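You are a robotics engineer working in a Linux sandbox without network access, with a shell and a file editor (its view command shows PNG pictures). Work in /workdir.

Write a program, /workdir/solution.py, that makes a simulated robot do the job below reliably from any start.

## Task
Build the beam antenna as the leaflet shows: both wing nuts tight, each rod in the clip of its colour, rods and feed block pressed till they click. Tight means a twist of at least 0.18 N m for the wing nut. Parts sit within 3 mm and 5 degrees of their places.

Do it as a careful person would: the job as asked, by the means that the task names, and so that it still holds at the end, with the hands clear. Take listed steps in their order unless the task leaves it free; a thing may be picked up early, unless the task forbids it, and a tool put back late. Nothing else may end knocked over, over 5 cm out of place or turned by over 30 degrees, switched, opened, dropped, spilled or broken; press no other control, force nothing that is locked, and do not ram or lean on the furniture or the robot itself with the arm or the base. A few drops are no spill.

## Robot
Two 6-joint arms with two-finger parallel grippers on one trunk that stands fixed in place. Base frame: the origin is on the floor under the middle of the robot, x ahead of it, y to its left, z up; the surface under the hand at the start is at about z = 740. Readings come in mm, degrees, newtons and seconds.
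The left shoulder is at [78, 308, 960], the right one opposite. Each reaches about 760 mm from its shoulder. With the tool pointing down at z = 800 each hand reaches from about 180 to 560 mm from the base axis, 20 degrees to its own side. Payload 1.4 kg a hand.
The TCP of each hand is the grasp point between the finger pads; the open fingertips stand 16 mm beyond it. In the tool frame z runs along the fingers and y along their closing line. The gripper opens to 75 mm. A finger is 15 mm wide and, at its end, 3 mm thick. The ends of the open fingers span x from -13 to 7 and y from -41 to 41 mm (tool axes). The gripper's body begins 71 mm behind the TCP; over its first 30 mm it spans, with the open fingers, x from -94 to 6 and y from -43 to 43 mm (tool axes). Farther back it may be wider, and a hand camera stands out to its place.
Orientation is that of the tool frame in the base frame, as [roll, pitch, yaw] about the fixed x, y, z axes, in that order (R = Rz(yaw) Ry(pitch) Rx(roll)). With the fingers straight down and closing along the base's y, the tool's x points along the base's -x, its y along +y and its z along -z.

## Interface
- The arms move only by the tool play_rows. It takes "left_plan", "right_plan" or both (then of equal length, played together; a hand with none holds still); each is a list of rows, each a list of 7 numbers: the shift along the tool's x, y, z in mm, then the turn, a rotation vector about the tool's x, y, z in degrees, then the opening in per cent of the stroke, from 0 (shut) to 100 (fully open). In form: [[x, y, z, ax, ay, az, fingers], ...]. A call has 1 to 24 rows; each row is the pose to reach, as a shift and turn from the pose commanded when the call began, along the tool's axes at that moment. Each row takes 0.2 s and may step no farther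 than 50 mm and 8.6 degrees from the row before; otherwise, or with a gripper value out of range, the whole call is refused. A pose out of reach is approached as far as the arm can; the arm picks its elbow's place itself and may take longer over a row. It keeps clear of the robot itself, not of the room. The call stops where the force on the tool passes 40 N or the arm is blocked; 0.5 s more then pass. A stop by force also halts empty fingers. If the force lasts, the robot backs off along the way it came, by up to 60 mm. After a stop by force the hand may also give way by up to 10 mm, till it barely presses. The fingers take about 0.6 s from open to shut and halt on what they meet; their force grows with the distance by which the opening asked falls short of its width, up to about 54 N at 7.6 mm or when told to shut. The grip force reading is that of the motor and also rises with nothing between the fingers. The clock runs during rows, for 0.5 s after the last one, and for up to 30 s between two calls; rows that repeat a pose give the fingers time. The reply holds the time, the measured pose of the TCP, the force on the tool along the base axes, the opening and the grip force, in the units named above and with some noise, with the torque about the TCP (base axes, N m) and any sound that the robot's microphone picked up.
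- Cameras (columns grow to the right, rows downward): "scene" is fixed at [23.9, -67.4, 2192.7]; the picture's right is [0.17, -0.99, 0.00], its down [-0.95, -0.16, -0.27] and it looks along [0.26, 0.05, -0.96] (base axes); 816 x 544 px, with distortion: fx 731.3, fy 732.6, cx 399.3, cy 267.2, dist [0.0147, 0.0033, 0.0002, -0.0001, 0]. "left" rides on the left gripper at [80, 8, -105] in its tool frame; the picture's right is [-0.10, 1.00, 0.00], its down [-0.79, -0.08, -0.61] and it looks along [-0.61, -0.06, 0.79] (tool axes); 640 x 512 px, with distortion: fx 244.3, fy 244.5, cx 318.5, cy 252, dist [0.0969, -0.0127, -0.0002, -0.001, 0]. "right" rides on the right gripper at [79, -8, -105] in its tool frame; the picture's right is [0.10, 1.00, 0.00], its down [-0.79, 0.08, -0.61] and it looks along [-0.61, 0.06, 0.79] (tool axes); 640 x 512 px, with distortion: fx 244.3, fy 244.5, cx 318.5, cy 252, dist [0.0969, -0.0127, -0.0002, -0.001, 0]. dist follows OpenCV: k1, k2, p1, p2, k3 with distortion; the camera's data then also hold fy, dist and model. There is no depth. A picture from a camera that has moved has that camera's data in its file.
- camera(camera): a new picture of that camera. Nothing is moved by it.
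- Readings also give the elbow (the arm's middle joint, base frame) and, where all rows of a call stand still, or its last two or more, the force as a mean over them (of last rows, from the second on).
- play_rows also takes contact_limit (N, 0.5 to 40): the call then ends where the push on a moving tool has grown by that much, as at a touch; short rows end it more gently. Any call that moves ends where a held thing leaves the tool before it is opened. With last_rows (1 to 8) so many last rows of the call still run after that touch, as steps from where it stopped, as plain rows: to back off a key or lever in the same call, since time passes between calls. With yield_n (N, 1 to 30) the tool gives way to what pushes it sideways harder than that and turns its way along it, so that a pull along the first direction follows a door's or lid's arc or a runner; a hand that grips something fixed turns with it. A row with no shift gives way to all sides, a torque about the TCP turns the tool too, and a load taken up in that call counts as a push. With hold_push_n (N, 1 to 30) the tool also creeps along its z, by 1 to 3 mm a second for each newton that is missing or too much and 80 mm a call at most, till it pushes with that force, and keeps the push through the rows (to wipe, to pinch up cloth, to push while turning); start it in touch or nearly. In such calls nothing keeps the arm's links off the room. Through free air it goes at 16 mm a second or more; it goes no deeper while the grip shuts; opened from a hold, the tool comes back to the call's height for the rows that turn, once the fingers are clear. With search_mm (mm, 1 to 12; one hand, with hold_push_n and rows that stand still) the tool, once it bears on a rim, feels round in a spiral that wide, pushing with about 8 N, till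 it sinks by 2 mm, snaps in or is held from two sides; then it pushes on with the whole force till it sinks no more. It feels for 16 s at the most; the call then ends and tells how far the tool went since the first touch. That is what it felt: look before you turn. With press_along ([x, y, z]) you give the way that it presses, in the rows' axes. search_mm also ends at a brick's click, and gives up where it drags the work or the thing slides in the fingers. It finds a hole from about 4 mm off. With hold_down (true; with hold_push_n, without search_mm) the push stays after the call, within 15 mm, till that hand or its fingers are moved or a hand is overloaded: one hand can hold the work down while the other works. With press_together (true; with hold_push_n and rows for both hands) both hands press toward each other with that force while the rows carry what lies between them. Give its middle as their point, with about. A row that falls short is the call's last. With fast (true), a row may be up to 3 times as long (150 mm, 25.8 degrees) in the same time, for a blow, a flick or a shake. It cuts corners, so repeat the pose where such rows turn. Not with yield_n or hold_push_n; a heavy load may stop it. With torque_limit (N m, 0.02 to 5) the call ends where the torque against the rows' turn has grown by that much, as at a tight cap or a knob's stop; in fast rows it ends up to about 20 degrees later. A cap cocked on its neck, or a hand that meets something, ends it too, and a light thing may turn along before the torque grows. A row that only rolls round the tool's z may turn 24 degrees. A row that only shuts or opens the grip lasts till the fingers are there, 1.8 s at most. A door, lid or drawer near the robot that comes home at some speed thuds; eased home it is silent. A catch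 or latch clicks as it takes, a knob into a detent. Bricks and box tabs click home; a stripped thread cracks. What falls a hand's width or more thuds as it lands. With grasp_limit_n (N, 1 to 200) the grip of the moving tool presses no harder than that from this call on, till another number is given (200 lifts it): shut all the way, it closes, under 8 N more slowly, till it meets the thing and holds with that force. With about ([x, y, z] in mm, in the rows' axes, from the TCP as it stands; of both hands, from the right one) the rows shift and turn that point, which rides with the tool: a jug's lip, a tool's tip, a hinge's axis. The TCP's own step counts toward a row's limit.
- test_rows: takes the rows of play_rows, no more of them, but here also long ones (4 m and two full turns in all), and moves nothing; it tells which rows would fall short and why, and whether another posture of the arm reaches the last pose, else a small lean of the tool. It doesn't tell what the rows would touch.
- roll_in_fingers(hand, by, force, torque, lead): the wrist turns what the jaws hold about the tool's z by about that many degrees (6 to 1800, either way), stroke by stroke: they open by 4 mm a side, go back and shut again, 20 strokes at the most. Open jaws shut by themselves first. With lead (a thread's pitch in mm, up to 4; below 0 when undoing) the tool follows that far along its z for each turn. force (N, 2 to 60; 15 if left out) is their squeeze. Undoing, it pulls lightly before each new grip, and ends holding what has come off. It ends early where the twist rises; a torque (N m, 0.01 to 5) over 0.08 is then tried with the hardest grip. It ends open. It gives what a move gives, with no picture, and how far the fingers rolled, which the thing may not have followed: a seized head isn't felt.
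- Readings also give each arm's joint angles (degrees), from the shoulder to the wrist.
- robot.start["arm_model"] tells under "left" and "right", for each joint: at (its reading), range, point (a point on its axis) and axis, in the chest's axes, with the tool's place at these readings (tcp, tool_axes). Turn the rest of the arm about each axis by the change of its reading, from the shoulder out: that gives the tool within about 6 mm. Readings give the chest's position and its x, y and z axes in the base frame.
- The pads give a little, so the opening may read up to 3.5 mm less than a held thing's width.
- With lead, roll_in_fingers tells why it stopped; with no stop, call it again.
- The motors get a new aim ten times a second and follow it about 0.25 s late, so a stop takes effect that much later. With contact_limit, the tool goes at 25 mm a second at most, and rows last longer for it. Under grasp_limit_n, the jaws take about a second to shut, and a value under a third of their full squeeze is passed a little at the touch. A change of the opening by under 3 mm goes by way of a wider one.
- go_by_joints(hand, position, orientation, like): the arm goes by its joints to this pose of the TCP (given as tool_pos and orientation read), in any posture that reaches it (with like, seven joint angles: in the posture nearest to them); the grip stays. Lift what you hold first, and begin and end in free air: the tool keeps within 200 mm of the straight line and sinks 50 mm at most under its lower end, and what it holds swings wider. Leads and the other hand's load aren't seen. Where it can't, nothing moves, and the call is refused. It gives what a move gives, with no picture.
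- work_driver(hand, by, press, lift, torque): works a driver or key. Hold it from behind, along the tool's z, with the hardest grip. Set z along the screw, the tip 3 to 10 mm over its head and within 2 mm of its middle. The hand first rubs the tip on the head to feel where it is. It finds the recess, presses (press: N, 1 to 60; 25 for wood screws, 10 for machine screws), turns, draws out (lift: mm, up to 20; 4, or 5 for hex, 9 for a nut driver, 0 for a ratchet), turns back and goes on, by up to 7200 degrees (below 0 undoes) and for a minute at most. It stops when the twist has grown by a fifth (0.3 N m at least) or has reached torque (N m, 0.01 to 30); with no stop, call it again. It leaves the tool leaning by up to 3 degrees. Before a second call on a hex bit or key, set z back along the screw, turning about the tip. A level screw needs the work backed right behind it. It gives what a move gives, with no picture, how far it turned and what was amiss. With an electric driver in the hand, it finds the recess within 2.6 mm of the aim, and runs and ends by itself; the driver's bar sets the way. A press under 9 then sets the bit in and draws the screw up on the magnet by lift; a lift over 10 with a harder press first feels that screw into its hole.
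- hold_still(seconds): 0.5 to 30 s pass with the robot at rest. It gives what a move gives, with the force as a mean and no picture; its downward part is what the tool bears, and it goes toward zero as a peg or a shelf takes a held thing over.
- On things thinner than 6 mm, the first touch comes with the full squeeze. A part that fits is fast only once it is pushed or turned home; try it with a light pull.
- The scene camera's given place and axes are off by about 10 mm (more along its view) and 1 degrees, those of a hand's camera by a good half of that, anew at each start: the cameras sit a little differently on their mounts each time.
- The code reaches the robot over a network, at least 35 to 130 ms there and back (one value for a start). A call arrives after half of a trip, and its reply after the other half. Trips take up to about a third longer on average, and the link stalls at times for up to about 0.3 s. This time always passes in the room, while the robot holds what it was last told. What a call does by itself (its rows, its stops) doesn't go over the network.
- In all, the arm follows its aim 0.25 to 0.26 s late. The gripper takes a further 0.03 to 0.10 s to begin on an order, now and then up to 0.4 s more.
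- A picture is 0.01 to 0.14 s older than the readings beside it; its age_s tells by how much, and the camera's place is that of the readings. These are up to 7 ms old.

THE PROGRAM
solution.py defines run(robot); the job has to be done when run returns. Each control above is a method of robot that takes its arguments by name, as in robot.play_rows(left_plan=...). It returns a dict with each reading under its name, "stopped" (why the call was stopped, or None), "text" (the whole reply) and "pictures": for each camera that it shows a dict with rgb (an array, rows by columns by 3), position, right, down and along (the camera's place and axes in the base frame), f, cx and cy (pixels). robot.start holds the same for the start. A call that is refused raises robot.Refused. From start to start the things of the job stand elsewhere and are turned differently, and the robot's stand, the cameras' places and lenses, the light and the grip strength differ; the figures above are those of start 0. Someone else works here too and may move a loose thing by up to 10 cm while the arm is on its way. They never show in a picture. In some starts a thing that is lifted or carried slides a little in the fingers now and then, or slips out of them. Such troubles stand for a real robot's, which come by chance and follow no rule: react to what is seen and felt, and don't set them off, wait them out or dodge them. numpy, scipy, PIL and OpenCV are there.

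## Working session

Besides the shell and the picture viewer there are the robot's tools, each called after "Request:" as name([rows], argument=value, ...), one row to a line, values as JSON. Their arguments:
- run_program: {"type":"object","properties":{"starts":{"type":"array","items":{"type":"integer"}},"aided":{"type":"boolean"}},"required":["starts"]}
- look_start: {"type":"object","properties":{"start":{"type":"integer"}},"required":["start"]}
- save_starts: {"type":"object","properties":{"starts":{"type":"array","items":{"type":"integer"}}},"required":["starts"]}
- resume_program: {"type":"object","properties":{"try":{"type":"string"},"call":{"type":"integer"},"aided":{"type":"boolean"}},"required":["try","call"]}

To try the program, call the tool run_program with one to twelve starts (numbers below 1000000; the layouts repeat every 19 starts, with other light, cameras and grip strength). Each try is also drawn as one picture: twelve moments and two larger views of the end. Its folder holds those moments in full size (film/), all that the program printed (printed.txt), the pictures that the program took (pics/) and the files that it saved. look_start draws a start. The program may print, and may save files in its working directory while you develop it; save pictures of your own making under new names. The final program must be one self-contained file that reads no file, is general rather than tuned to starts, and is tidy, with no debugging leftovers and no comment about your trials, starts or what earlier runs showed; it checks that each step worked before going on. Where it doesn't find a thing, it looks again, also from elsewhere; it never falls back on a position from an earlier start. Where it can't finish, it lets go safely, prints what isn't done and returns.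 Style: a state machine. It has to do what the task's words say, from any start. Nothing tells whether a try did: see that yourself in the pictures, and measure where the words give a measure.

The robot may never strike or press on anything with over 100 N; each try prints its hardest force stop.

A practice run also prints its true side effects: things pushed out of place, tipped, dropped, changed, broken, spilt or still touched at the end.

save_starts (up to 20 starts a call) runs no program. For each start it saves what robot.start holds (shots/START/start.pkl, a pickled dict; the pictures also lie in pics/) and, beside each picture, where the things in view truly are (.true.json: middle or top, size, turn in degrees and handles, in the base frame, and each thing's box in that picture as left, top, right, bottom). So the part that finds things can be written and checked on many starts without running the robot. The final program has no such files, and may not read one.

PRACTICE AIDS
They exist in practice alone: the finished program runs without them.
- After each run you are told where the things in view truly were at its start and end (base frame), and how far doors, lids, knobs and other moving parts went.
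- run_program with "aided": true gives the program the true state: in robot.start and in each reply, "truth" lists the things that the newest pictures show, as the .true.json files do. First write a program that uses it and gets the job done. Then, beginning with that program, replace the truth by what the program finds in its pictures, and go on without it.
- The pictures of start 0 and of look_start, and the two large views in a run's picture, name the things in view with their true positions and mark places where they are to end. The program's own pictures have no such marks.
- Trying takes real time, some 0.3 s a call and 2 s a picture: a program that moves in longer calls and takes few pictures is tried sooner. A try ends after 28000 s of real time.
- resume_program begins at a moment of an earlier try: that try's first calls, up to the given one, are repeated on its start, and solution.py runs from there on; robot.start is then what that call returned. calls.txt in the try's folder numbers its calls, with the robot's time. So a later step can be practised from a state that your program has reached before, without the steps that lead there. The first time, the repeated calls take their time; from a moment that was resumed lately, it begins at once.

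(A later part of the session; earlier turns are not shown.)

View /workdir/v/s.png

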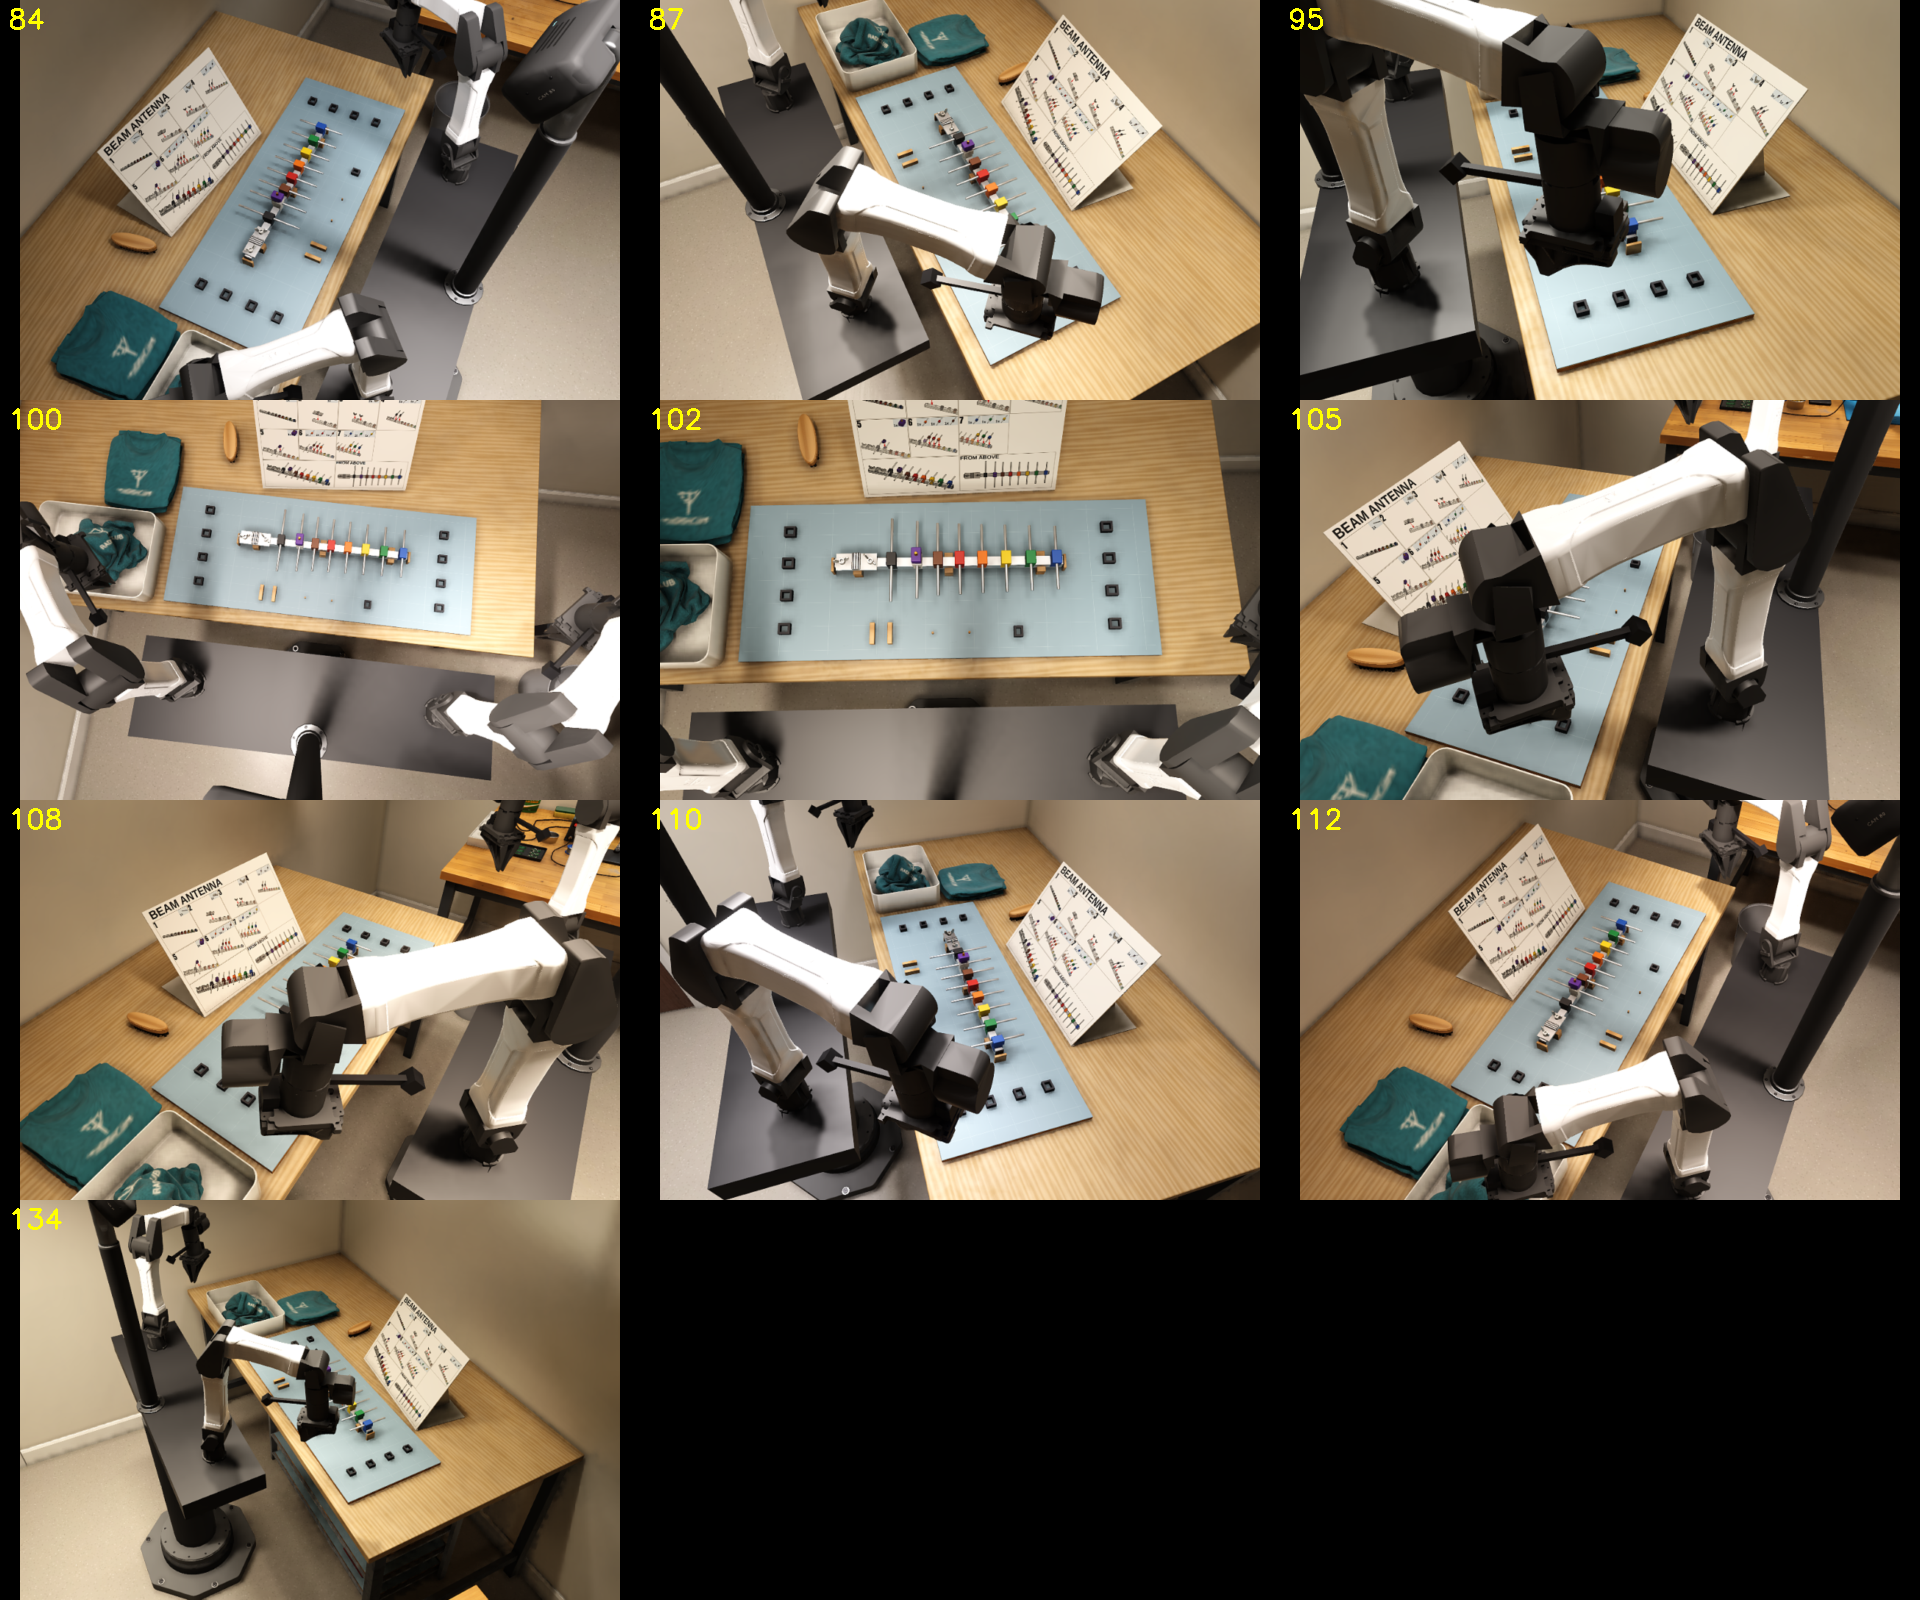

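```bash
cd /workdir; grep -c "" /dev/null; grep -H "TROUBLE" runs/02[6-9]_*/log.txt runs/03[0-7]_*/log.txt 2>/dev/null | grep -v "held up" | cut -c1-170 | head -30; echo; echo "slides noticed in the fingers (037):"; for r in runs/037_*; do awk -v r=$r '/ load /{ if ($5+0 > $4+0.12) print r, $0 }' $r/log.txt; done | cut -c1-190 | head -30; cat dev/drive.py | head -70
```

```text
0
runs/026_start39/log.txt:[171 332.3]    TROUBLE the right arm cannot reach there
runs/026_start39/log.txt:[204 398.3]    TROUBLE the right arm cannot reach there
runs/026_start39/log.txt:[257 506.6]    TROUBLE the right arm cannot reach there
runs/026_start40/log.txt:[236 477.5]    TROUBLE the right arm stopped: stopped in row 7 (right hand): the held thing left the tool; the commanded pose is now the measured
runs/026_start43/log.txt:[42 100.4]    TROUBLE the left arm stopped: stopped in row 6 (left hand): the held thing left the tool; the commanded pose is now the measured on
runs/029_start49/log.txt:[579 1041.2]    TROUBLE the right arm cannot reach there
runs/029_start49/log.txt:[583 1047.8]    TROUBLE the right arm cannot reach there
runs/029_start49/log.txt:[587 1054.4]    TROUBLE the right arm cannot reach there
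runs/029_start49/log.txt:[591 1061.2]    TROUBLE the right arm cannot reach there
runs/029_start49/log.txt:[595 1068.0]    TROUBLE the right arm cannot reach there
runs/029_start49/log.txt:[599 1074.6]    TROUBLE the right arm cannot reach there
runs/029_start49/log.txt:[603 1081.2]    TROUBLE the right arm cannot reach there
runs/029_start49/log.txt:[607 1087.8]    TROUBLE the right arm cannot reach there
runs/029_start49/log.txt:[611 1094.4]    TROUBLE the right arm cannot reach there
runs/029_start49/log.txt:[615 1101.1]    TROUBLE the right arm cannot reach there
runs/029_start49/log.txt:[619 1107.8]    TROUBLE the right arm cannot reach there
runs/029_start49/log.txt:[623 1114.5]    TROUBLE the right arm cannot reach there
runs/029_start49/log.txt:[627 1121.0]    TROUBLE the right arm cannot reach there
runs/029_start49/log.txt:[631 1127.4]    TROUBLE the right arm cannot reach there
runs/029_start49/log.txt:[635 1134.1]    TROUBLE the right arm cannot reach there
runs/029_start49/log.txt:[639 1140.8]    TROUBLE the right arm cannot reach there
runs/029_start49/log.txt:[643 1147.3]    TROUBLE the right arm cannot reach there
runs/029_start49/log.txt:[647 1154.0]    TROUBLE the right arm cannot reach there
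runs/029_start49/log.txt:[651 1160.7]    TROUBLE the right arm cannot reach there
runs/029_start49/log.txt:[655 1167.4]    TROUBLE the right arm cannot reach there
runs/029_start49/log.txt:[659 1174.0]    TROUBLE the right arm cannot reach there
runs/029_start49/log.txt:[663 1180.5]    TROUBLE the right arm cannot reach there
runs/029_start49/log.txt:[667 1187.3]    TROUBLE the right arm cannot reach there
runs/029_start49/log.txt:[671 1194.0]    TROUBLE the right arm cannot reach there
runs/029_start49/log.txt:[675 1200.6]    TROUBLE the right arm cannot reach there

slides noticed in the fingers (037):
runs/037_start107 [41 91.5]    load 0.54 0.71 2.0 [-2.41  0.03 -0.59  0.18 -6.43  2.27] [-0.84  0.1  -2.73  0.01  4.92  0.13]
runs/037_start107 [482 891.6]    load 0.47 0.66 19.0 [ 0.04  0.    0.16 -0.02 -0.05  0.1 ] [-0.63  0.1   3.28  0.01  1.07  0.21]
runs/037_start107 [587 1045.2]    load 0.43 0.83 19.0 [ 0.07 -0.02  0.02 -0.05  0.04 -0.08] [ 2.16  0.02  1.62 -0.05  0.69  0.06]
runs/037_start79 [43 108.8]    load 0.54 0.77 17.3 [ 0.26 -0.02  0.31 -0.12 -0.39 -0.05] [-0.74 -0.08  2.12 -0.19 -4.31 -0.02]
runs/037_start79 [454 863.7]    load 0.55 0.72 19.1 [ 0.07 -0.12 -0.08 -0.11  0.22 -0.13] [ 2.01 -0.2   0.54 -0.03  7.6  -0.11]
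runs/037_start79 [481 903.9]    load 0.32 0.83 19.1 [ 0.06  0.16  0.01  0.1   0.02 -0.2 ] [ 1.45 -0.04  2.28  0.07  0.16  0.03]
runs/037_start80 [75 161.6]    load 0.37 0.61 17.2 [ 0.09  0.01  0.39 -0.07  0.3  -0.04] [ 0.54  0.16  1.29  0.04 -0.59  0.14]
runs/037_start80 [707 1231.2]    load 0.38 0.74 19.0 [-0.03  0.03  0.13  0.04 -0.06 -0.06] [ 2.16 -0.05 -0.26 -0.    0.36  0.04]
runs/037_start85 [490 938.2]    load 0.53 0.75 19.2 [ 0.21 -0.06 -0.21 -0.1   0.28  0.04] [ 1.95 -0.19 -0.19  0.13  7.2  -0.29]
runs/037_start85 [498 950.2]    load 0.64 0.77 19.2 [-0.09  0.02  0.12  0.02 -0.09 -0.03] [-3.96  0.31  3.32 -0.19 -7.24  0.34]
runs/037_start94 [467 871.4]    load 0.56 0.74 26.9 [-0.22 -0.09 -0.01  0.51  0.33  1.72] [-1.73 -0.01  0.62 -0.19  8.17 -0.25]
runs/037_start94 [469 875.6]    load 0.64 0.8 26.9 [-1.49  0.08  0.28 -0.58  2.37 -1.75] [-1.19  0.1   0.12 -0.19  7.8  -1.25]
runs/037_start97 [608 1169.4]    load 0.56 0.73 29.1 [-0.19  0.04  0.16 -0.19  0.11  0.14] [-1.38 -0.08 -5.08 -0.11 -6.6   0.  ]
runs/037_start97 [610 1174.4]    load 0.26 0.73 29.1 [ 0.12  0.14  0.17  0.1   0.44 -0.19] [-1.7   0.03 -4.3  -0.02 -6.64  0.07]
"""runs the real state machine with logs and checkpoints"""
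from exp import *
import resource
class Stop(BaseException): pass
def install(R,stop=None):
    def log(*a):
        if a[0]=='STATE':
            st,b=a[1:]; R.log('==',st.name,b.name if st.name not in('CHOOSE','SEEK') else '',f'cpu {time.process_time():.0f}')
            if st.name in('CHOOSE','TIGHTEN','INSERT','START_NUT','SEEK','CARRY'): save(R,b,st)
            if R.truth and st.name in('CHOOSE','TIGHTEN','INSERT','SEEK') and b.name: R.log('   truth',*truth_of(R,b.name))
            if stop and stop(b,st): raise Stop
            return
        if a[0]=='look':
            v=a[-1]; a=a[:-1]; b=R.builder; keep(v,dict(n=R.n,name=b.name,load=b.arm.load,loose=dict(b.bench.loose),boom=b.bench.boom,mounted=dict(b.bench.mounted),opening=b.arm.opening))
        if a[0]=='TROUBLE' and not isinstance(a[1],Trouble): R.log(traceback.format_exc()); R.events.insert(0,f'{R.n}:CRASH {a[1]!r}')
        if a[0]=='ADRIFT': R.events.append(f'{R.n}:ADRIFT')
        if a[0] in('TROUBLE','LOST'): R.events.append(f"{R.n}:{a[0][0]} {str(a[1])[:50]}")
        R.log('  ',*a)
    LOG[0]=log; R.events=[]
def truth_of(R,name):
    k={'bracket':'bracket','feed':'feed'}.get(name,name.split()[0]); b=R.origin
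    return [((np.array(t['centre'])-b).tolist(),t['yaw'],t['tilt']) for t in R.truth if k in t['name']]
def save(R,b,st):
    tabs={k:(g.places,g.table) for k,g in b.grasps.items()}; r=b.route; views=b.views; d=None
    for g in b.grasps.values(): g.places=g.table=None
    for a in b.arms: a.robot=None; a.reply={k:v for k,v in a.reply.items() if k not in('pictures','truth')}
    b.robot=None; b.views=[]; b.route=r and (r.name,r.early,r.away_from)
    os.makedirs('cp',exist_ok=True); pickle.dump((b,st),open(f'cp/{R.n}.pkl','wb'))
    for k,g in b.grasps.items(): g.places,g.table=tabs[k]
    for a in b.arms: a.robot=R
    b.robot=R; b.route=r; b.views=views
def load_cp(path,R=None):
    b,st=pickle.load(open(path,'rb')); b.robot=R
    for a in b.arms: a.robot=R
    if b.route and b.route[0] in b.todo:
        n,early,away=b.route; b.route=Route(b.grasps[kind_of(n)],b.bench,n,b.shunned[n],b.todo[:b.todo.index(n)] if early else (),away)
    else: b.route=None
    return b,st
def driver(resume=None,stop=None):
    def run(robot):
        R=Rec(robot); install(R,stop); s=int(os.getcwd().split('start')[-1]); st=State.LOCATE
        from truth import layout
        R.origin=layout(s)[1]; R.events=[]
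        try:
            if resume: b,st=load_cp(f'/workdir/runs/{resume[0]}/cp/{resume[1]}.pkl',R); R.n=resume[1]
            else: b=Builder(R)
            R.builder=b; b.run(st)
        except Stop: print('stopped')
        except Exception: R.log(traceback.format_exc()); print(traceback.format_exc()[-400:])
        R.save(); print('cpu',round(time.process_time()),'MB',resource.getrusage(0).ru_maxrss//1024,*R.events[:6],sep=' ')
    return run
```

Request:
run_program(starts=[200,202,203,204,205,206,207,208,210,211,213,218], aided=false)

```text
start 200: the program ran to its end; ended at 1579 s after 899 calls; force stops 0; side effects: none; picture: runs/039_start200/film.png
truly, at the start (base frame, mm): mast bracket middle [371.0, -109.0, 758.0], turned 4.0 degrees; black antenna rod middle [552.0, 261.0, 764.0], turned 9.0 degrees; white antenna rod middle [639.0, -366.0, 750.0], turned -160.0 degrees; brown antenna rod middle [291.0, 365.0, 762.0], turned 21.0 degrees; red antenna rod middle [616.0, -243.0, 754.0], turned 84.0 degrees; orange antenna rod middle [346.0, 197.0, 764.0], turned -81.0 degrees; yellow antenna rod middle [241.0, -275.0, 750.0], turned -174.0 degrees; green antenna rod middle [459.0, 413.0, 764.0], turned 92.0 degrees; blue antenna rod middle [339.0, -214.0, 764.0], turned 156.0 degrees; purple feed block middle [503.0, -135.0, 767.0], turned -23.0 degrees; wing nut middle [249.0, 83.0, 745.0], turned 121.0 degrees; wing nut middle [515.0, -54.0, 762.0], turned -94.0 degrees; antenna boom middle [460.0, 20.0, 782.0], turned -90.0 degrees; beam antenna work board middle [435.0, 20.0, 759.0], turned -90.0 degrees
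truly, at the end (base frame, mm): mast bracket middle [460.0, 211.0, 792.0], turned 90.0 degrees; black antenna rod middle [461.0, 138.0, 799.0], turned -90.0 degrees; white antenna rod middle [461.0, 86.0, 803.0], turned 90.0 degrees; brown antenna rod middle [461.0, 44.0, 799.0], turned 90.0 degrees; red antenna rod middle [461.0, 0.0, 799.0], turned 90.0 degrees; orange antenna rod middle [460.0, -46.0, 799.0], turned -90.0 degrees; yellow antenna rod middle [460.0, -94.0, 799.0], turned 90.0 degrees; green antenna rod middle [460.0, -144.0, 799.0], turned 90.0 degrees; blue antenna rod middle [460.0, -196.0, 799.0], turned 90.0 degrees; purple feed block middle [461.0, 86.0, 828.0], turned 91.0 degrees; wing nut middle [461.0, 240.0, 801.0], turned -69.0 degrees; wing nut middle [461.0, 182.0, 801.0], turned -77.0 degrees; teal t-shirt middle [379.0, 635.0, 778.0], its own corners (two of the hem, then the upper outer ends) [[388.0, 757.0, 746.0], [369.0, 609.0, 745.0], [436.0, 629.0, 745.0], [403.0, 673.0, 750.0]], the middle of its top edge [405.0, 678.0, 770.0], 18% lying open; laundry basket middle [375.0, 640.0, 780.0], turned -90.0 degrees; folded teal t-shirt middle [638.0, 569.0, 771.0], turned -89.0 degrees
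The antenna is built.

start 202: the program ran to its end; ended at 1240 s after 720 calls; force stops 0; side effects: none; picture: runs/039_start202/film.png
truly, at the start (base frame, mm): mast bracket middle [387.0, -315.0, 758.0], turned 4.0 degrees; black antenna rod middle [629.0, 71.0, 764.0], turned 3.0 degrees; white antenna rod middle [352.0, -441.0, 768.0], turned -135.0 degrees; brown antenna rod middle [564.0, 156.0, 764.0], turned 1.0 degrees; red antenna rod middle [642.0, -507.0, 764.0], turned 100.0 degrees; orange antenna rod middle [342.0, 198.0, 764.0], turned 150.0 degrees; yellow antenna rod middle [611.0, -407.0, 764.0], turned -58.0 degrees; green antenna rod middle [424.0, 223.0, 764.0], turned -178.0 degrees; blue antenna rod middle [450.0, -468.0, 768.0], turned 0.0 degrees; purple feed block middle [356.0, -546.0, 767.0], turned 75.0 degrees; wing nut middle [422.0, -63.0, 762.0], turned 125.0 degrees; wing nut middle [554.0, 1.0, 762.0], turned 172.0 degrees; teal t-shirt middle [429.0, 486.0, 778.0], its own corners (two of the hem, then the upper outer ends) [[437.0, 607.0, 746.0], [418.0, 459.0, 745.0], [486.0, 480.0, 745.0], [453.0, 523.0, 750.0]], the middle of its top edge [455.0, 528.0, 770.0], 18% lying open; laundry basket middle [425.0, 490.0, 780.0], turned -90.0 degrees; antenna boom middle [510.0, -130.0, 782.0], turned -90.0 degrees; beam antenna work board middle [485.0, -130.0, 759.0], turned -90.0 degrees
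truly, at the end (base frame, mm): mast bracket middle [510.0, 61.0, 792.0], turned 90.0 degrees; black antenna rod middle [510.0, -12.0, 799.0], turned -90.0 degrees; yellow antenna rod middle [509.0, -244.0, 799.0], turned -91.0 degrees; green antenna rod middle [509.0, -294.0, 799.0], turned -90.0 degrees; blue antenna rod middle [509.0, -346.0, 799.0], turned 90.0 degrees; wing nut middle [511.0, 32.0, 801.0], turned 157.0 degrees; wing nut middle [511.0, 90.0, 801.0], turned 167.0 degrees; teal t-shirt middle [429.0, 486.0, 778.0], its own corners (two of the hem, then the upper outer ends) [[437.0, 607.0, 746.0], [418.0, 459.0, 745.0], [486.0, 480.0, 745.0], [453.0, 523.0, 750.0]], the middle of its top edge [455.0, 528.0, 770.0], 18% lying open; laundry basket middle [425.0, 490.0, 780.0], turned -90.0 degrees
The antenna is built.

start 203: the program ran to its end; ended at 1465 s after 864 calls; force stops 0; side effects: none; picture: runs/039_start203/film.png
truly, at the start (base frame, mm): mast bracket middle [377.0, 56.0, 758.0], turned -3.0 degrees; black antenna rod middle [343.0, 371.0, 752.0], turned 5.0 degrees; white antenna rod middle [400.0, -244.0, 768.0], turned -35.0 degrees; brown antenna rod middle [692.0, 319.0, 764.0], turned 93.0 degrees; red antenna rod middle [562.0, -338.0, 764.0], turned 13.0 degrees; orange antenna rod middle [411.0, 143.0, 764.0], turned 58.0 degrees; yellow antenna rod middle [633.0, -306.0, 764.0], turned 11.0 degrees; green antenna rod middle [528.0, 415.0, 764.0], turned -171.0 degrees; blue antenna rod middle [500.0, -268.0, 768.0], turned 0.0 degrees; purple feed block middle [469.0, -60.0, 767.0], turned -160.0 degrees; wing nut middle [475.0, -13.0, 762.0], turned 173.0 degrees; wing nut middle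 [630.0, -92.0, 762.0], turned -98.0 degrees; antenna boom middle [560.0, 70.0, 782.0], turned -90.0 degrees; beam antenna work board middle [535.0, 70.0, 759.0], turned -90.0 degrees
truly, at the end (base frame, mm): mast bracket middle [561.0, 256.0, 792.0], turned 89.0 degrees; black antenna rod middle [561.0, 183.0, 799.0], turned -90.0 degrees; white antenna rod middle [560.0, 131.0, 803.0], turned 90.0 degrees; brown antenna rod middle [560.0, 89.0, 799.0], turned 90.0 degrees; red antenna rod middle [560.0, 45.0, 799.0], turned 90.0 degrees; orange antenna rod middle [560.0, -1.0, 799.0], turned 90.0 degrees; yellow antenna rod middle [559.0, -49.0, 799.0], turned -90.0 degrees; purple feed block middle [560.0, 131.0, 828.0], turned -90.0 degrees; wing nut middle [561.0, 285.0, 801.0], turned -42.0 degrees; wing nut middle [561.0, 227.0, 801.0], turned 152.0 degrees; teal t-shirt middle [479.0, 685.0, 778.0], its own corners (two of the hem, then the upper outer ends) [[488.0, 807.0, 746.0], [469.0, 659.0, 745.0], [536.0, 679.0, 745.0], [503.0, 723.0, 750.0]], the middle of its top edge [505.0, 727.0, 770.0], 18% lying open; laundry basket middle [475.0, 690.0, 780.0], turned -90.0 degrees
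The antenna is built.

start 204: the program ran to its end; ended at 1517 s after 878 calls; force stops 0; side effects: none; picture: runs/039_start204/film.png
truly, at the start (base frame, mm): mast bracket middle [381.0, 347.0, 758.0], turned 164.0 degrees; black antenna rod middle [500.0, 308.0, 768.0], turned 0.0 degrees; white antenna rod middle [418.0, -402.0, 768.0], turned -131.0 degrees; brown antenna rod middle [668.0, 279.0, 764.0], turned -21.0 degrees; red antenna rod middle [570.0, -368.0, 768.0], turned 0.0 degrees; orange antenna rod middle [379.0, 244.0, 764.0], turned -44.0 degrees; yellow antenna rod middle [462.0, -235.0, 764.0], turned -115.0 degrees; green antenna rod middle [424.0, 112.0, 769.0], turned -173.0 degrees; blue antenna rod middle [654.0, -228.0, 764.0], turned -1.0 degrees; purple feed block middle [630.0, -13.0, 767.0], turned 89.0 degrees; wing nut middle [455.0, -4.0, 762.0], turned 145.0 degrees; wing nut middle [372.0, -118.0, 762.0], turned -167.0 degrees; antenna boom middle [560.0, -30.0, 782.0], turned -90.0 degrees; beam antenna work board middle [535.0, -30.0, 759.0], turned -90.0 degrees
truly, at the end (base frame, mm): mast bracket middle [561.0, 158.0, 792.0], turned 90.0 degrees; black antenna rod middle [561.0, 84.0, 799.0], turned -90.0 degrees; white antenna rod middle [560.0, 32.0, 803.0], turned -90.0 degrees; brown antenna rod middle [560.0, -10.0, 799.0], turned -90.0 degrees; red antenna rod middle [560.0, -54.0, 799.0], turned 90.0 degrees; orange antenna rod middle [560.0, -100.0, 799.0], turned -90.0 degrees; yellow antenna rod middle [560.0, -148.0, 799.0], turned -90.0 degrees; green antenna rod middle [560.0, -198.0, 799.0], turned 90.0 degrees; blue antenna rod middle [560.0, -250.0, 799.0], turned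 90.0 degrees; purple feed block middle [560.0, 32.0, 828.0], turned 90.0 degrees; wing nut middle [561.0, 186.0, 801.0], turned -41.0 degrees; wing nut middle [561.0, 128.0, 801.0], turned -47.0 degrees; teal t-shirt middle [479.0, 586.0, 778.0], its own corners (two of the hem, then the upper outer ends) [[487.0, 707.0, 746.0], [468.0, 559.0, 745.0], [536.0, 580.0, 745.0], [503.0, 623.0, 750.0]], the middle of its top edge [505.0, 628.0, 770.0], 18% lying open; laundry basket middle [475.0, 590.0, 780.0], turned -90.0 degrees
The antenna is built.

start 205: the program ran to its end; ended at 1496 s after 862 calls; force stops 0; side effects: none; picture: runs/039_start205/film.png
truly, at the start (base frame, mm): mast bracket middle [304.0, -179.0, 753.0], turned -90.0 degrees; black antenna rod middle [408.0, 255.0, 764.0], turned -96.0 degrees; white antenna rod middle [429.0, -424.0, 768.0], turned 65.0 degrees; brown antenna rod middle [646.0, 270.0, 764.0], turned -19.0 degrees; red antenna rod middle [568.0, -196.0, 764.0], turned -18.0 degrees; orange antenna rod middle [549.0, 229.0, 764.0], turned -179.0 degrees; yellow antenna rod middle [578.0, -407.0, 763.0], turned 153.0 degrees; green antenna rod middle [398.0, 144.0, 762.0], turned 103.0 degrees; blue antenna rod middle [448.0, -270.0, 764.0], turned 166.0 degrees; purple feed block middle [461.0, -162.0, 767.0], turned -150.0 degrees; wing nut middle [578.0, 27.0, 762.0], turned 8.0 degrees; wing nut middle [292.0, 165.0, 746.0], turned -70.0 degrees; antenna boom middle [510.0, -30.0, 782.0], turned -90.0 degrees; beam antenna work board middle [485.0, -30.0, 759.0], turned -90.0 degrees
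truly, at the end (base frame, mm): mast bracket middle [509.0, 162.0, 792.0], turned 90.0 degrees; black antenna rod middle [510.0, 88.0, 799.0], turned -90.0 degrees; white antenna rod middle [510.0, 36.0, 803.0], turned 90.0 degrees; brown antenna rod middle [510.0, -6.0, 799.0], turned -90.0 degrees; red antenna rod middle [510.0, -50.0, 799.0], turned -90.0 degrees; orange antenna rod middle [510.0, -96.0, 799.0], turned -90.0 degrees; yellow antenna rod middle [510.0, -144.0, 799.0], turned -90.0 degrees; green antenna rod middle [510.0, -194.0, 799.0], turned -90.0 degrees; blue antenna rod middle [510.0, -246.0, 799.0], turned 90.0 degrees; purple feed block middle [510.0, 36.0, 828.0], turned -89.0 degrees; wing nut middle [510.0, 190.0, 801.0], turned 123.0 degrees; wing nut middle [510.0, 132.0, 801.0], turned 155.0 degrees; teal t-shirt middle [429.0, 585.0, 778.0], its own corners (two of the hem, then the upper outer ends) [[438.0, 707.0, 746.0], [419.0, 559.0, 745.0], [486.0, 579.0, 745.0], [453.0, 623.0, 750.0]], the middle of its top edge [455.0, 628.0, 770.0], 18% lying open; laundry basket middle [425.0, 590.0, 780.0], turned -90.0 degrees
The antenna is built.

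start 206: the program ran to its end; ended at 1525 s after 939 calls; force stops 0; side effects: none; picture: runs/039_start206/film.png
truly, at the start (base frame, mm): mast bracket middle [381.0, -186.0, 758.0], turned 161.0 degrees; black antenna rod middle [500.0, 208.0, 768.0], turned 0.0 degrees; white antenna rod middle [448.0, -372.0, 768.0], turned 90.0 degrees; brown antenna rod middle [726.0, 190.0, 752.0], turned 3.0 degrees; red antenna rod middle [570.0, -468.0, 768.0], turned 0.0 degrees; orange antenna rod middle [487.0, 1.0, 764.0], turned 165.0 degrees; yellow antenna rod middle [392.0, -465.0, 764.0], turned 22.0 degrees; green antenna rod middle [570.0, 208.0, 768.0], turned 0.0 degrees; blue antenna rod middle [532.0, -469.0, 764.0], turned 1.0 degrees; purple feed block middle [461.0, -431.0, 767.0], turned -38.0 degrees; wing nut middle [513.0, -326.0, 762.0], turned 65.0 degrees; wing nut middle [645.0, -48.0, 762.0], turned 164.0 degrees; teal t-shirt middle [479.0, 485.0, 778.0], its own corners (two of the hem, then the upper outer ends) [[488.0, 607.0, 746.0], [469.0, 459.0, 745.0], [536.0, 479.0, 745.0], [503.0, 523.0, 750.0]], the middle of its top edge [505.0, 527.0, 770.0], 18% lying open; laundry basket middle [475.0, 490.0, 780.0], turned -90.0 degrees
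truly, at the end (base frame, mm): mast bracket middle [559.0, 62.0, 792.0], turned -89.0 degrees; black antenna rod middle [559.0, -12.0, 799.0], turned 90.0 degrees; white antenna rod middle [559.0, -64.0, 803.0], turned 90.0 degrees; brown antenna rod middle [559.0, -106.0, 799.0], turned 90.0 degrees; red antenna rod middle [559.0, -150.0, 799.0], turned 90.0 degrees; orange antenna rod middle [559.0, -196.0, 799.0], turned 90.0 degrees; yellow antenna rod middle [559.0, -244.0, 799.0], turned 90.0 degrees; green antenna rod middle [559.0, -294.0, 799.0], turned -90.0 degrees; blue antenna rod middle [559.0, -346.0, 799.0], turned 90.0 degrees; purple feed block middle [559.0, -64.0, 828.0], turned -90.0 degrees; wing nut middle [559.0, 32.0, 801.0], turned 157.0 degrees; wing nut middle [559.0, 90.0, 801.0], turned -29.0 degrees; laundry basket middle [475.0, 490.0, 780.0], turned -90.0 degrees
The antenna is built.

start 207: the program ran to its end; ended at 1338 s after 746 calls; force stops 0; side effects: none; picture: runs/039_start207/film.png
truly, at the start (base frame, mm): mast bracket middle [306.0, -137.0, 755.0], turned 103.0 degrees; black antenna rod middle [638.0, 261.0, 764.0], turned 88.0 degrees; white antenna rod middle [351.0, -385.0, 768.0], turned 145.0 degrees; brown antenna rod middle [603.0, 33.0, 764.0], turned 162.0 degrees; red antenna rod middle [607.0, -254.0, 764.0], turned 5.0 degrees; orange antenna rod middle [345.0, 164.0, 764.0], turned -142.0 degrees; yellow antenna rod middle [465.0, -549.0, 764.0], turned 6.0 degrees; green antenna rod middle [610.0, 156.0, 764.0], turned -84.0 degrees; blue antenna rod middle [684.0, -488.0, 752.0], turned -40.0 degrees; purple feed block middle [456.0, -38.0, 767.0], turned 120.0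 degrees; wing nut middle [441.0, 16.0, 762.0], turned 167.0 degrees; wing nut middle [412.0, -89.0, 762.0], turned 111.0 degrees; teal t-shirt middle [429.0, 485.0, 778.0], its own corners (two of the hem, then the upper outer ends) [[438.0, 607.0, 746.0], [419.0, 459.0, 745.0], [486.0, 479.0, 745.0], [453.0, 523.0, 750.0]], the middle of its top edge [455.0, 528.0, 770.0], 18% lying open; laundry basket middle [425.0, 490.0, 780.0], turned -90.0 degrees; antenna boom middle [510.0, -130.0, 782.0], turned -90.0 degrees; beam antenna work board middle [485.0, -130.0, 759.0], turned -90.0 degrees
truly, at the end (base frame, mm): mast bracket middle [511.0, 61.0, 792.0], turned -90.0 degrees; black antenna rod middle [510.0, -12.0, 799.0], turned 90.0 degrees; white antenna rod middle [510.0, -64.0, 803.0], turned 90.0 degrees; brown antenna rod middle [510.0, -106.0, 799.0], turned 90.0 degrees; red antenna rod middle [510.0, -150.0, 799.0], turned 90.0 degrees; orange antenna rod middle [510.0, -196.0, 799.0], turned 90.0 degrees; yellow antenna rod middle [510.0, -244.0, 799.0], turned 90.0 degrees; green antenna rod middle [510.0, -294.0, 799.0], turned 90.0 degrees; blue antenna rod middle [509.0, -346.0, 799.0], turned 90.0 degrees; purple feed block middle [510.0, -64.0, 828.0], turned 90.0 degrees; wing nut middle [510.0, 90.0, 801.0], turned -2.0 degrees; wing nut middle [510.0, 32.0, 801.0], turned -134.0 degrees; teal t-shirt middle [429.0, 485.0, 778.0], its own corners (two of the hem, then the upper outer ends) [[438.0, 607.0, 746.0], [419.0, 459.0, 745.0], [486.0, 479.0, 745.0], [453.0, 523.0, 750.0]], the middle of its top edge [455.0, 528.0, 770.0], 18% lying open; laundry basket middle [425.0, 490.0, 780.0], turned -90.0 degrees
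The antenna is built.

start 208: the program ran to its end; ended at 1272 s after 759 calls; force stops 0; side effects: none; picture: runs/039_start208/film.png
truly, at the start (base frame, mm): mast bracket middle [385.0, -70.0, 758.0], turned 62.0 degrees; black antenna rod middle [489.0, 217.0, 764.0], turned 177.0 degrees; white antenna rod middle [598.0, -179.0, 768.0], turned -4.0 degrees; brown antenna rod middle [646.0, 364.0, 764.0], turned -96.0 degrees; red antenna rod middle [532.0, -334.0, 764.0], turned -86.0 degrees; orange antenna rod middle [368.0, 312.0, 764.0], turned -157.0 degrees; yellow antenna rod middle [530.0, -456.0, 764.0], turned 165.0 degrees; green antenna rod middle [658.0, 82.0, 764.0], turned -20.0 degrees; blue antenna rod middle [378.0, -405.0, 764.0], turned -173.0 degrees; purple feed block middle [476.0, -79.0, 767.0], turned 41.0 degrees; wing nut middle [351.0, -248.0, 751.0], turned -14.0 degrees; wing nut middle [347.0, 112.0, 750.0], turned 29.0 degrees; antenna boom middle [560.0, -30.0, 782.0], turned -90.0 degrees; beam antenna work board middle [535.0, -30.0, 759.0], turned -90.0 degrees
truly, at the end (base frame, mm): mast bracket middle [559.0, 162.0, 792.0], turned 88.0 degrees; black antenna rod middle [559.0, 88.0, 799.0], turned -90.0 degrees; white antenna rod middle [559.0, 36.0, 803.0], turned 90.0 degrees; brown antenna rod middle [559.0, -6.0, 799.0], turned -90.0 degrees; red antenna rod middle [559.0, -50.0, 799.0], turned -90.0 degrees; orange antenna rod middle [559.0, -96.0, 799.0], turned -90.0 degrees; yellow antenna rod middle [559.0, -144.0, 799.0], turned -90.0 degrees; green antenna rod middle [559.0, -194.0, 799.0], turned -90.0 degrees; blue antenna rod middle [559.0, -246.0, 799.0], turned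 -90.0 degrees; purple feed block middle [559.0, 36.0, 828.0], turned 89.0 degrees; wing nut middle [559.0, 190.0, 801.0], turned 179.0 degrees; wing nut middle [559.0, 132.0, 801.0], turned 77.0 degrees; teal t-shirt middle [479.0, 585.0, 778.0], its own corners (two of the hem, then the upper outer ends) [[488.0, 707.0, 746.0], [469.0, 559.0, 745.0], [536.0, 579.0, 745.0], [503.0, 623.0, 750.0]], the middle of its top edge [505.0, 627.0, 770.0], 18% lying open; laundry basket middle [475.0, 590.0, 780.0], turned -90.0 degrees
The antenna is built.

start 210: the program ran to its end; ended at 1625 s after 962 calls; force stops 0; side effects: none; picture: runs/039_start210/film.png
truly, at the start (base frame, mm): mast bracket middle [425.0, 64.0, 758.0], turned -20.0 degrees; black antenna rod middle [500.0, 208.0, 768.0], turned 0.0 degrees; white antenna rod middle [421.0, -575.0, 757.0], turned 16.0 degrees; brown antenna rod middle [723.0, 187.0, 752.0], turned -15.0 degrees; red antenna rod middle [536.0, -489.0, 762.0], turned 22.0 degrees; orange antenna rod middle [395.0, 236.0, 764.0], turned -138.0 degrees; yellow antenna rod middle [495.0, -307.0, 764.0], turned 157.0 degrees; green antenna rod middle [570.0, 208.0, 768.0], turned 0.0 degrees; blue antenna rod middle [349.0, -503.0, 752.0], turned -170.0 degrees; purple feed block middle [665.0, -422.0, 767.0], turned -3.0 degrees; wing nut middle [345.0, 29.0, 750.0], turned -36.0 degrees; wing nut middle [405.0, -354.0, 762.0], turned -174.0 degrees; teal t-shirt middle [479.0, 485.0, 778.0], its own corners (two of the hem, then the upper outer ends) [[488.0, 607.0, 746.0], [469.0, 459.0, 745.0], [536.0, 479.0, 745.0], [503.0, 523.0, 750.0]], the middle of its top edge [505.0, 527.0, 770.0],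 18% lying open; laundry basket middle [475.0, 490.0, 780.0], turned -90.0 degrees; antenna boom middle [560.0, -130.0, 782.0], turned -90.0 degrees; beam antenna work board middle [535.0, -130.0, 759.0], turned -90.0 degrees
truly, at the end (base frame, mm): mast bracket middle [561.0, 60.0, 792.0], turned -91.0 degrees; black antenna rod middle [561.0, -14.0, 799.0], turned -90.0 degrees; white antenna rod middle [560.0, -66.0, 803.0], turned -90.0 degrees; brown antenna rod middle [560.0, -108.0, 799.0], turned -90.0 degrees; red antenna rod middle [560.0, -152.0, 799.0], turned -90.0 degrees; orange antenna rod middle [560.0, -198.0, 799.0], turned 90.0 degrees; yellow antenna rod middle [559.0, -246.0, 799.0], turned 90.0 degrees; green antenna rod middle [559.0, -296.0, 799.0], turned -90.0 degrees; blue antenna rod middle [559.0, -348.0, 799.0], turned 90.0 degrees; purple feed block middle [560.0, -66.0, 828.0], turned 89.0 degrees; wing nut middle [561.0, 30.0, 801.0], turned 55.0 degrees; wing nut middle [561.0, 88.0, 801.0], turned 32.0 degrees; teal t-shirt middle [479.0, 485.0, 778.0], its own corners (two of the hem, then the upper outer ends) [[488.0, 607.0, 746.0], [469.0, 459.0, 745.0], [536.0, 479.0, 745.0], [503.0, 523.0, 750.0]], the middle of its top edge [505.0, 527.0, 770.0], 18% lying open; laundry basket middle [475.0, 490.0, 780.0], turned -90.0 degrees
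The antenna is built.

start 211: the program ran to its end; ended at 1602 s after 973 calls; force stops 0; side effects: none; picture: runs/039_start211/film.png
truly, at the start (base frame, mm): mast bracket middle [430.0, -113.0, 758.0], turned -107.0 degrees; black antenna rod middle [450.0, 158.0, 768.0], turned 0.0 degrees; white antenna rod middle [329.0, -516.0, 768.0], turned 14.0 degrees; brown antenna rod middle [545.0, 150.0, 764.0], turned -6.0 degrees; red antenna rod middle [449.0, -585.0, 764.0], turned 164.0 degrees; orange antenna rod middle [697.0, 145.0, 750.0], turned 133.0 degrees; yellow antenna rod middle [637.0, -187.0, 764.0], turned 179.0 degrees; green antenna rod middle [330.0, 185.0, 764.0], turned 153.0 degrees; blue antenna rod middle [393.0, -375.0, 764.0], turned -88.0 degrees; purple feed block middle [558.0, -491.0, 762.0], turned 133.0 degrees; wing nut middle [559.0, -173.0, 762.0], turned -52.0 degrees; wing nut middle [514.0, -461.0, 762.0], turned 36.0 degrees; antenna boom middle [510.0, -180.0, 782.0], turned -90.0 degrees; beam antenna work board middle [485.0, -180.0, 759.0], turned -90.0 degrees
truly, at the end (base frame, mm): mast bracket middle [511.0, 9.0, 792.0], turned -90.0 degrees; black antenna rod middle [510.0, -64.0, 799.0], turned -90.0 degrees; white antenna rod middle [510.0, -116.0, 803.0], turned 90.0 degrees; brown antenna rod middle [510.0, -158.0, 799.0], turned -90.0 degrees; red antenna rod middle [510.0, -202.0, 799.0], turned -90.0 degrees; orange antenna rod middle [510.0, -248.0, 799.0], turned 90.0 degrees; yellow antenna rod middle [509.0, -296.0, 799.0], turned 90.0 degrees; green antenna rod middle [509.0, -346.0, 799.0], turned 89.0 degrees; blue antenna rod middle [509.0, -398.0, 799.0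], turned -90.0 degrees; wing nut middle [511.0, -20.0, 801.0], turned -6.0 degrees; wing nut middle [511.0, 38.0, 801.0], turned 177.0 degrees; laundry basket middle [425.0, 440.0, 780.0], turned -90.0 degrees; antenna boom middle [510.0, -180.0, 782.0], turned -90.0 degrees; beam antenna work board middle [485.0, -180.0, 759.0], turned -90.0 degrees
The antenna is built.

start 213: the program ran to its end; ended at 1662 s after 1027 calls; force stops 0; side effects: none; picture: runs/039_start213/film.png
truly, at the start (base frame, mm): mast bracket middle [370.0, 168.0, 758.0], turned -128.0 degrees; black antenna rod middle [500.0, 308.0, 768.0], turned 0.0 degrees; white antenna rod middle [530.0, -361.0, 768.0], turned 134.0 degrees; brown antenna rod middle [627.0, 182.0, 764.0], turned -165.0 degrees; red antenna rod middle [376.0, -302.0, 764.0], turned -7.0 degrees; orange antenna rod middle [401.0, 295.0, 764.0], turned 24.0 degrees; yellow antenna rod middle [669.0, -395.0, 764.0], turned 146.0 degrees; green antenna rod middle [464.0, 116.0, 764.0], turned -169.0 degrees; blue antenna rod middle [467.0, -112.0, 764.0], turned 156.0 degrees; purple feed block middle [388.0, -408.0, 767.0], turned 100.0 degrees; wing nut middle [595.0, 13.0, 762.0], turned 115.0 degrees; wing nut middle [373.0, 11.0, 762.0], turned -115.0 degrees; teal t-shirt middle [479.0, 585.0, 778.0], its own corners (two of the hem, then the upper outer ends) [[488.0, 707.0, 746.0], [469.0, 559.0, 745.0], [536.0, 579.0, 745.0], [503.0, 623.0, 750.0]], the middle of its top edge [505.0, 627.0, 770.0], 18% lying open; laundry basket middle [475.0, 590.0, 780.0], turned -90.0 degrees; antenna boom middle [560.0, -30.0, 782.0], turned -90.0 degrees; beam antenna work board middle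 [535.0, -30.0, 759.0], turned -90.0 degrees
truly, at the end (base frame, mm): mast bracket middle [560.0, 157.0, 792.0], turned -91.0 degrees; black antenna rod middle [560.0, 84.0, 799.0], turned -90.0 degrees; white antenna rod middle [560.0, 32.0, 803.0], turned 90.0 degrees; brown antenna rod middle [560.0, -10.0, 799.0], turned -90.0 degrees; red antenna rod middle [559.0, -54.0, 799.0], turned -90.0 degrees; orange antenna rod middle [559.0, -100.0, 799.0], turned 90.0 degrees; yellow antenna rod middle [559.0, -148.0, 799.0], turned -90.0 degrees; green antenna rod middle [559.0, -198.0, 799.0], turned -90.0 degrees; blue antenna rod middle [559.0, -250.0, 799.0], turned 90.0 degrees; purple feed block middle [560.0, 32.0, 828.0], turned 90.0 degrees; wing nut middle [560.0, 128.0, 801.0], turned -15.0 degrees; wing nut middle [560.0, 186.0, 801.0], turned -11.0 degrees; teal t-shirt middle [479.0, 585.0, 778.0], its own corners (two of the hem, then the upper outer ends) [[488.0, 707.0, 746.0], [469.0, 559.0, 745.0], [536.0, 579.0, 745.0], [503.0, 623.0, 750.0]], the middle of its top edge [505.0, 627.0, 770.0], 18% lying open; laundry basket middle [475.0, 590.0, 780.0], turned -90.0 degrees
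The antenna is built.

start 218: the program ran to its end; ended at 1267 s after 754 calls; force stops 0; side effects: none; picture: runs/039_start218/film.png
truly, at the start (base frame, mm): mast bracket middle [399.0, 230.0, 758.0], turned 2.0 degrees; black antenna rod middle [407.0, 381.0, 763.0], turned 176.0 degrees; white antenna rod middle [372.0, -188.0, 768.0], turned -76.0 degrees; brown antenna rod middle [608.0, 274.0, 764.0], turned 17.0 degrees; red antenna rod middle [644.0, -341.0, 764.0], turned -170.0 degrees; orange antenna rod middle [290.0, 173.0, 750.0], turned 178.0 degrees; yellow antenna rod middle [463.0, -372.0, 764.0], turned 9.0 degrees; green antenna rod middle [587.0, 391.0, 764.0], turned -79.0 degrees; blue antenna rod middle [569.0, -127.0, 764.0], turned -21.0 degrees; purple feed block middle [341.0, -392.0, 767.0], turned -34.0 degrees; wing nut middle [629.0, 78.0, 762.0], turned -37.0 degrees; wing nut middle [446.0, 168.0, 762.0], turned 71.0 degrees; teal t-shirt middle [429.0, 635.0, 778.0], its own corners (two of the hem, then the upper outer ends) [[438.0, 757.0, 746.0], [419.0, 609.0, 745.0], [486.0, 629.0, 745.0], [453.0, 673.0, 750.0]], the middle of its top edge [455.0, 678.0, 770.0], 18% lying open; laundry basket middle [425.0, 640.0, 780.0], turned -90.0 degrees; antenna boom middle [510.0, 20.0, 782.0], turned -90.0 degrees; beam antenna work board middle [485.0, 20.0, 759.0], turned -90.0 degrees
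truly, at the end (base frame, mm): mast bracket middle [510.0, 211.0, 792.0], turned 91.0 degrees; black antenna rod middle [510.0, 138.0, 799.0], turned 90.0 degrees; white antenna rod middle [509.0, 86.0, 803.0], turned -90.0 degrees; brown antenna rod middle [509.0, 44.0, 799.0], turned -90.0 degrees; red antenna rod middle [509.0, 0.0, 799.0], turned -90.0 degrees; orange antenna rod middle [509.0, -46.0, 799.0], turned 90.0 degrees; yellow antenna rod middle [509.0, -94.0, 799.0], turned 90.0 degrees; green antenna rod middle [509.0, -144.0, 799.0], turned 90.0 degrees; blue antenna rod middle [509.0, -196.0, 799.0], turned -90.0 degrees; purple feed block middle [509.0, 86.0, 828.0], turned -90.0 degrees; wing nut middle [510.0, 240.0, 801.0], turned -173.0 degrees; wing nut middle [510.0, 182.0, 801.0], turned 124.0 degrees; teal t-shirt middle [429.0, 635.0, 778.0], its own corners (two of the hem, then the upper outer ends) [[438.0, 757.0, 746.0], [419.0, 609.0, 745.0], [486.0, 629.0, 745.0], [453.0, 673.0, 750.0]], the middle of its top edge [455.0, 678.0, 770.0], 18% lying open; laundry basket middle [425.0, 640.0, 780.0], turned -90.0 degrees
The antenna is built.
```

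```bash
cd /workdir; python - <<'EOF'
import cv2,numpy as np,glob,os
rows=[]
for s in [202,203,211]:
    fs=sorted(glob.glob(f'runs/039_start{s}/pics/*.png'),key=lambda f:int(os.path.basename(f).split('_')[0]))[-5:]
    row=[]
    for f in fs:
        im=cv2.imread(f)[40:340,120:520].copy(); cv2.putText(im,f'{s} {os.path.basename(f)[:-4]}',(4,18),0,.55,(0,0,255),2); row.append(im)
    rows.append(np.hstack(row))
cv2.imwrite('v/s.png',np.vstack(rows))
EOF
```

```text
(no output)
```

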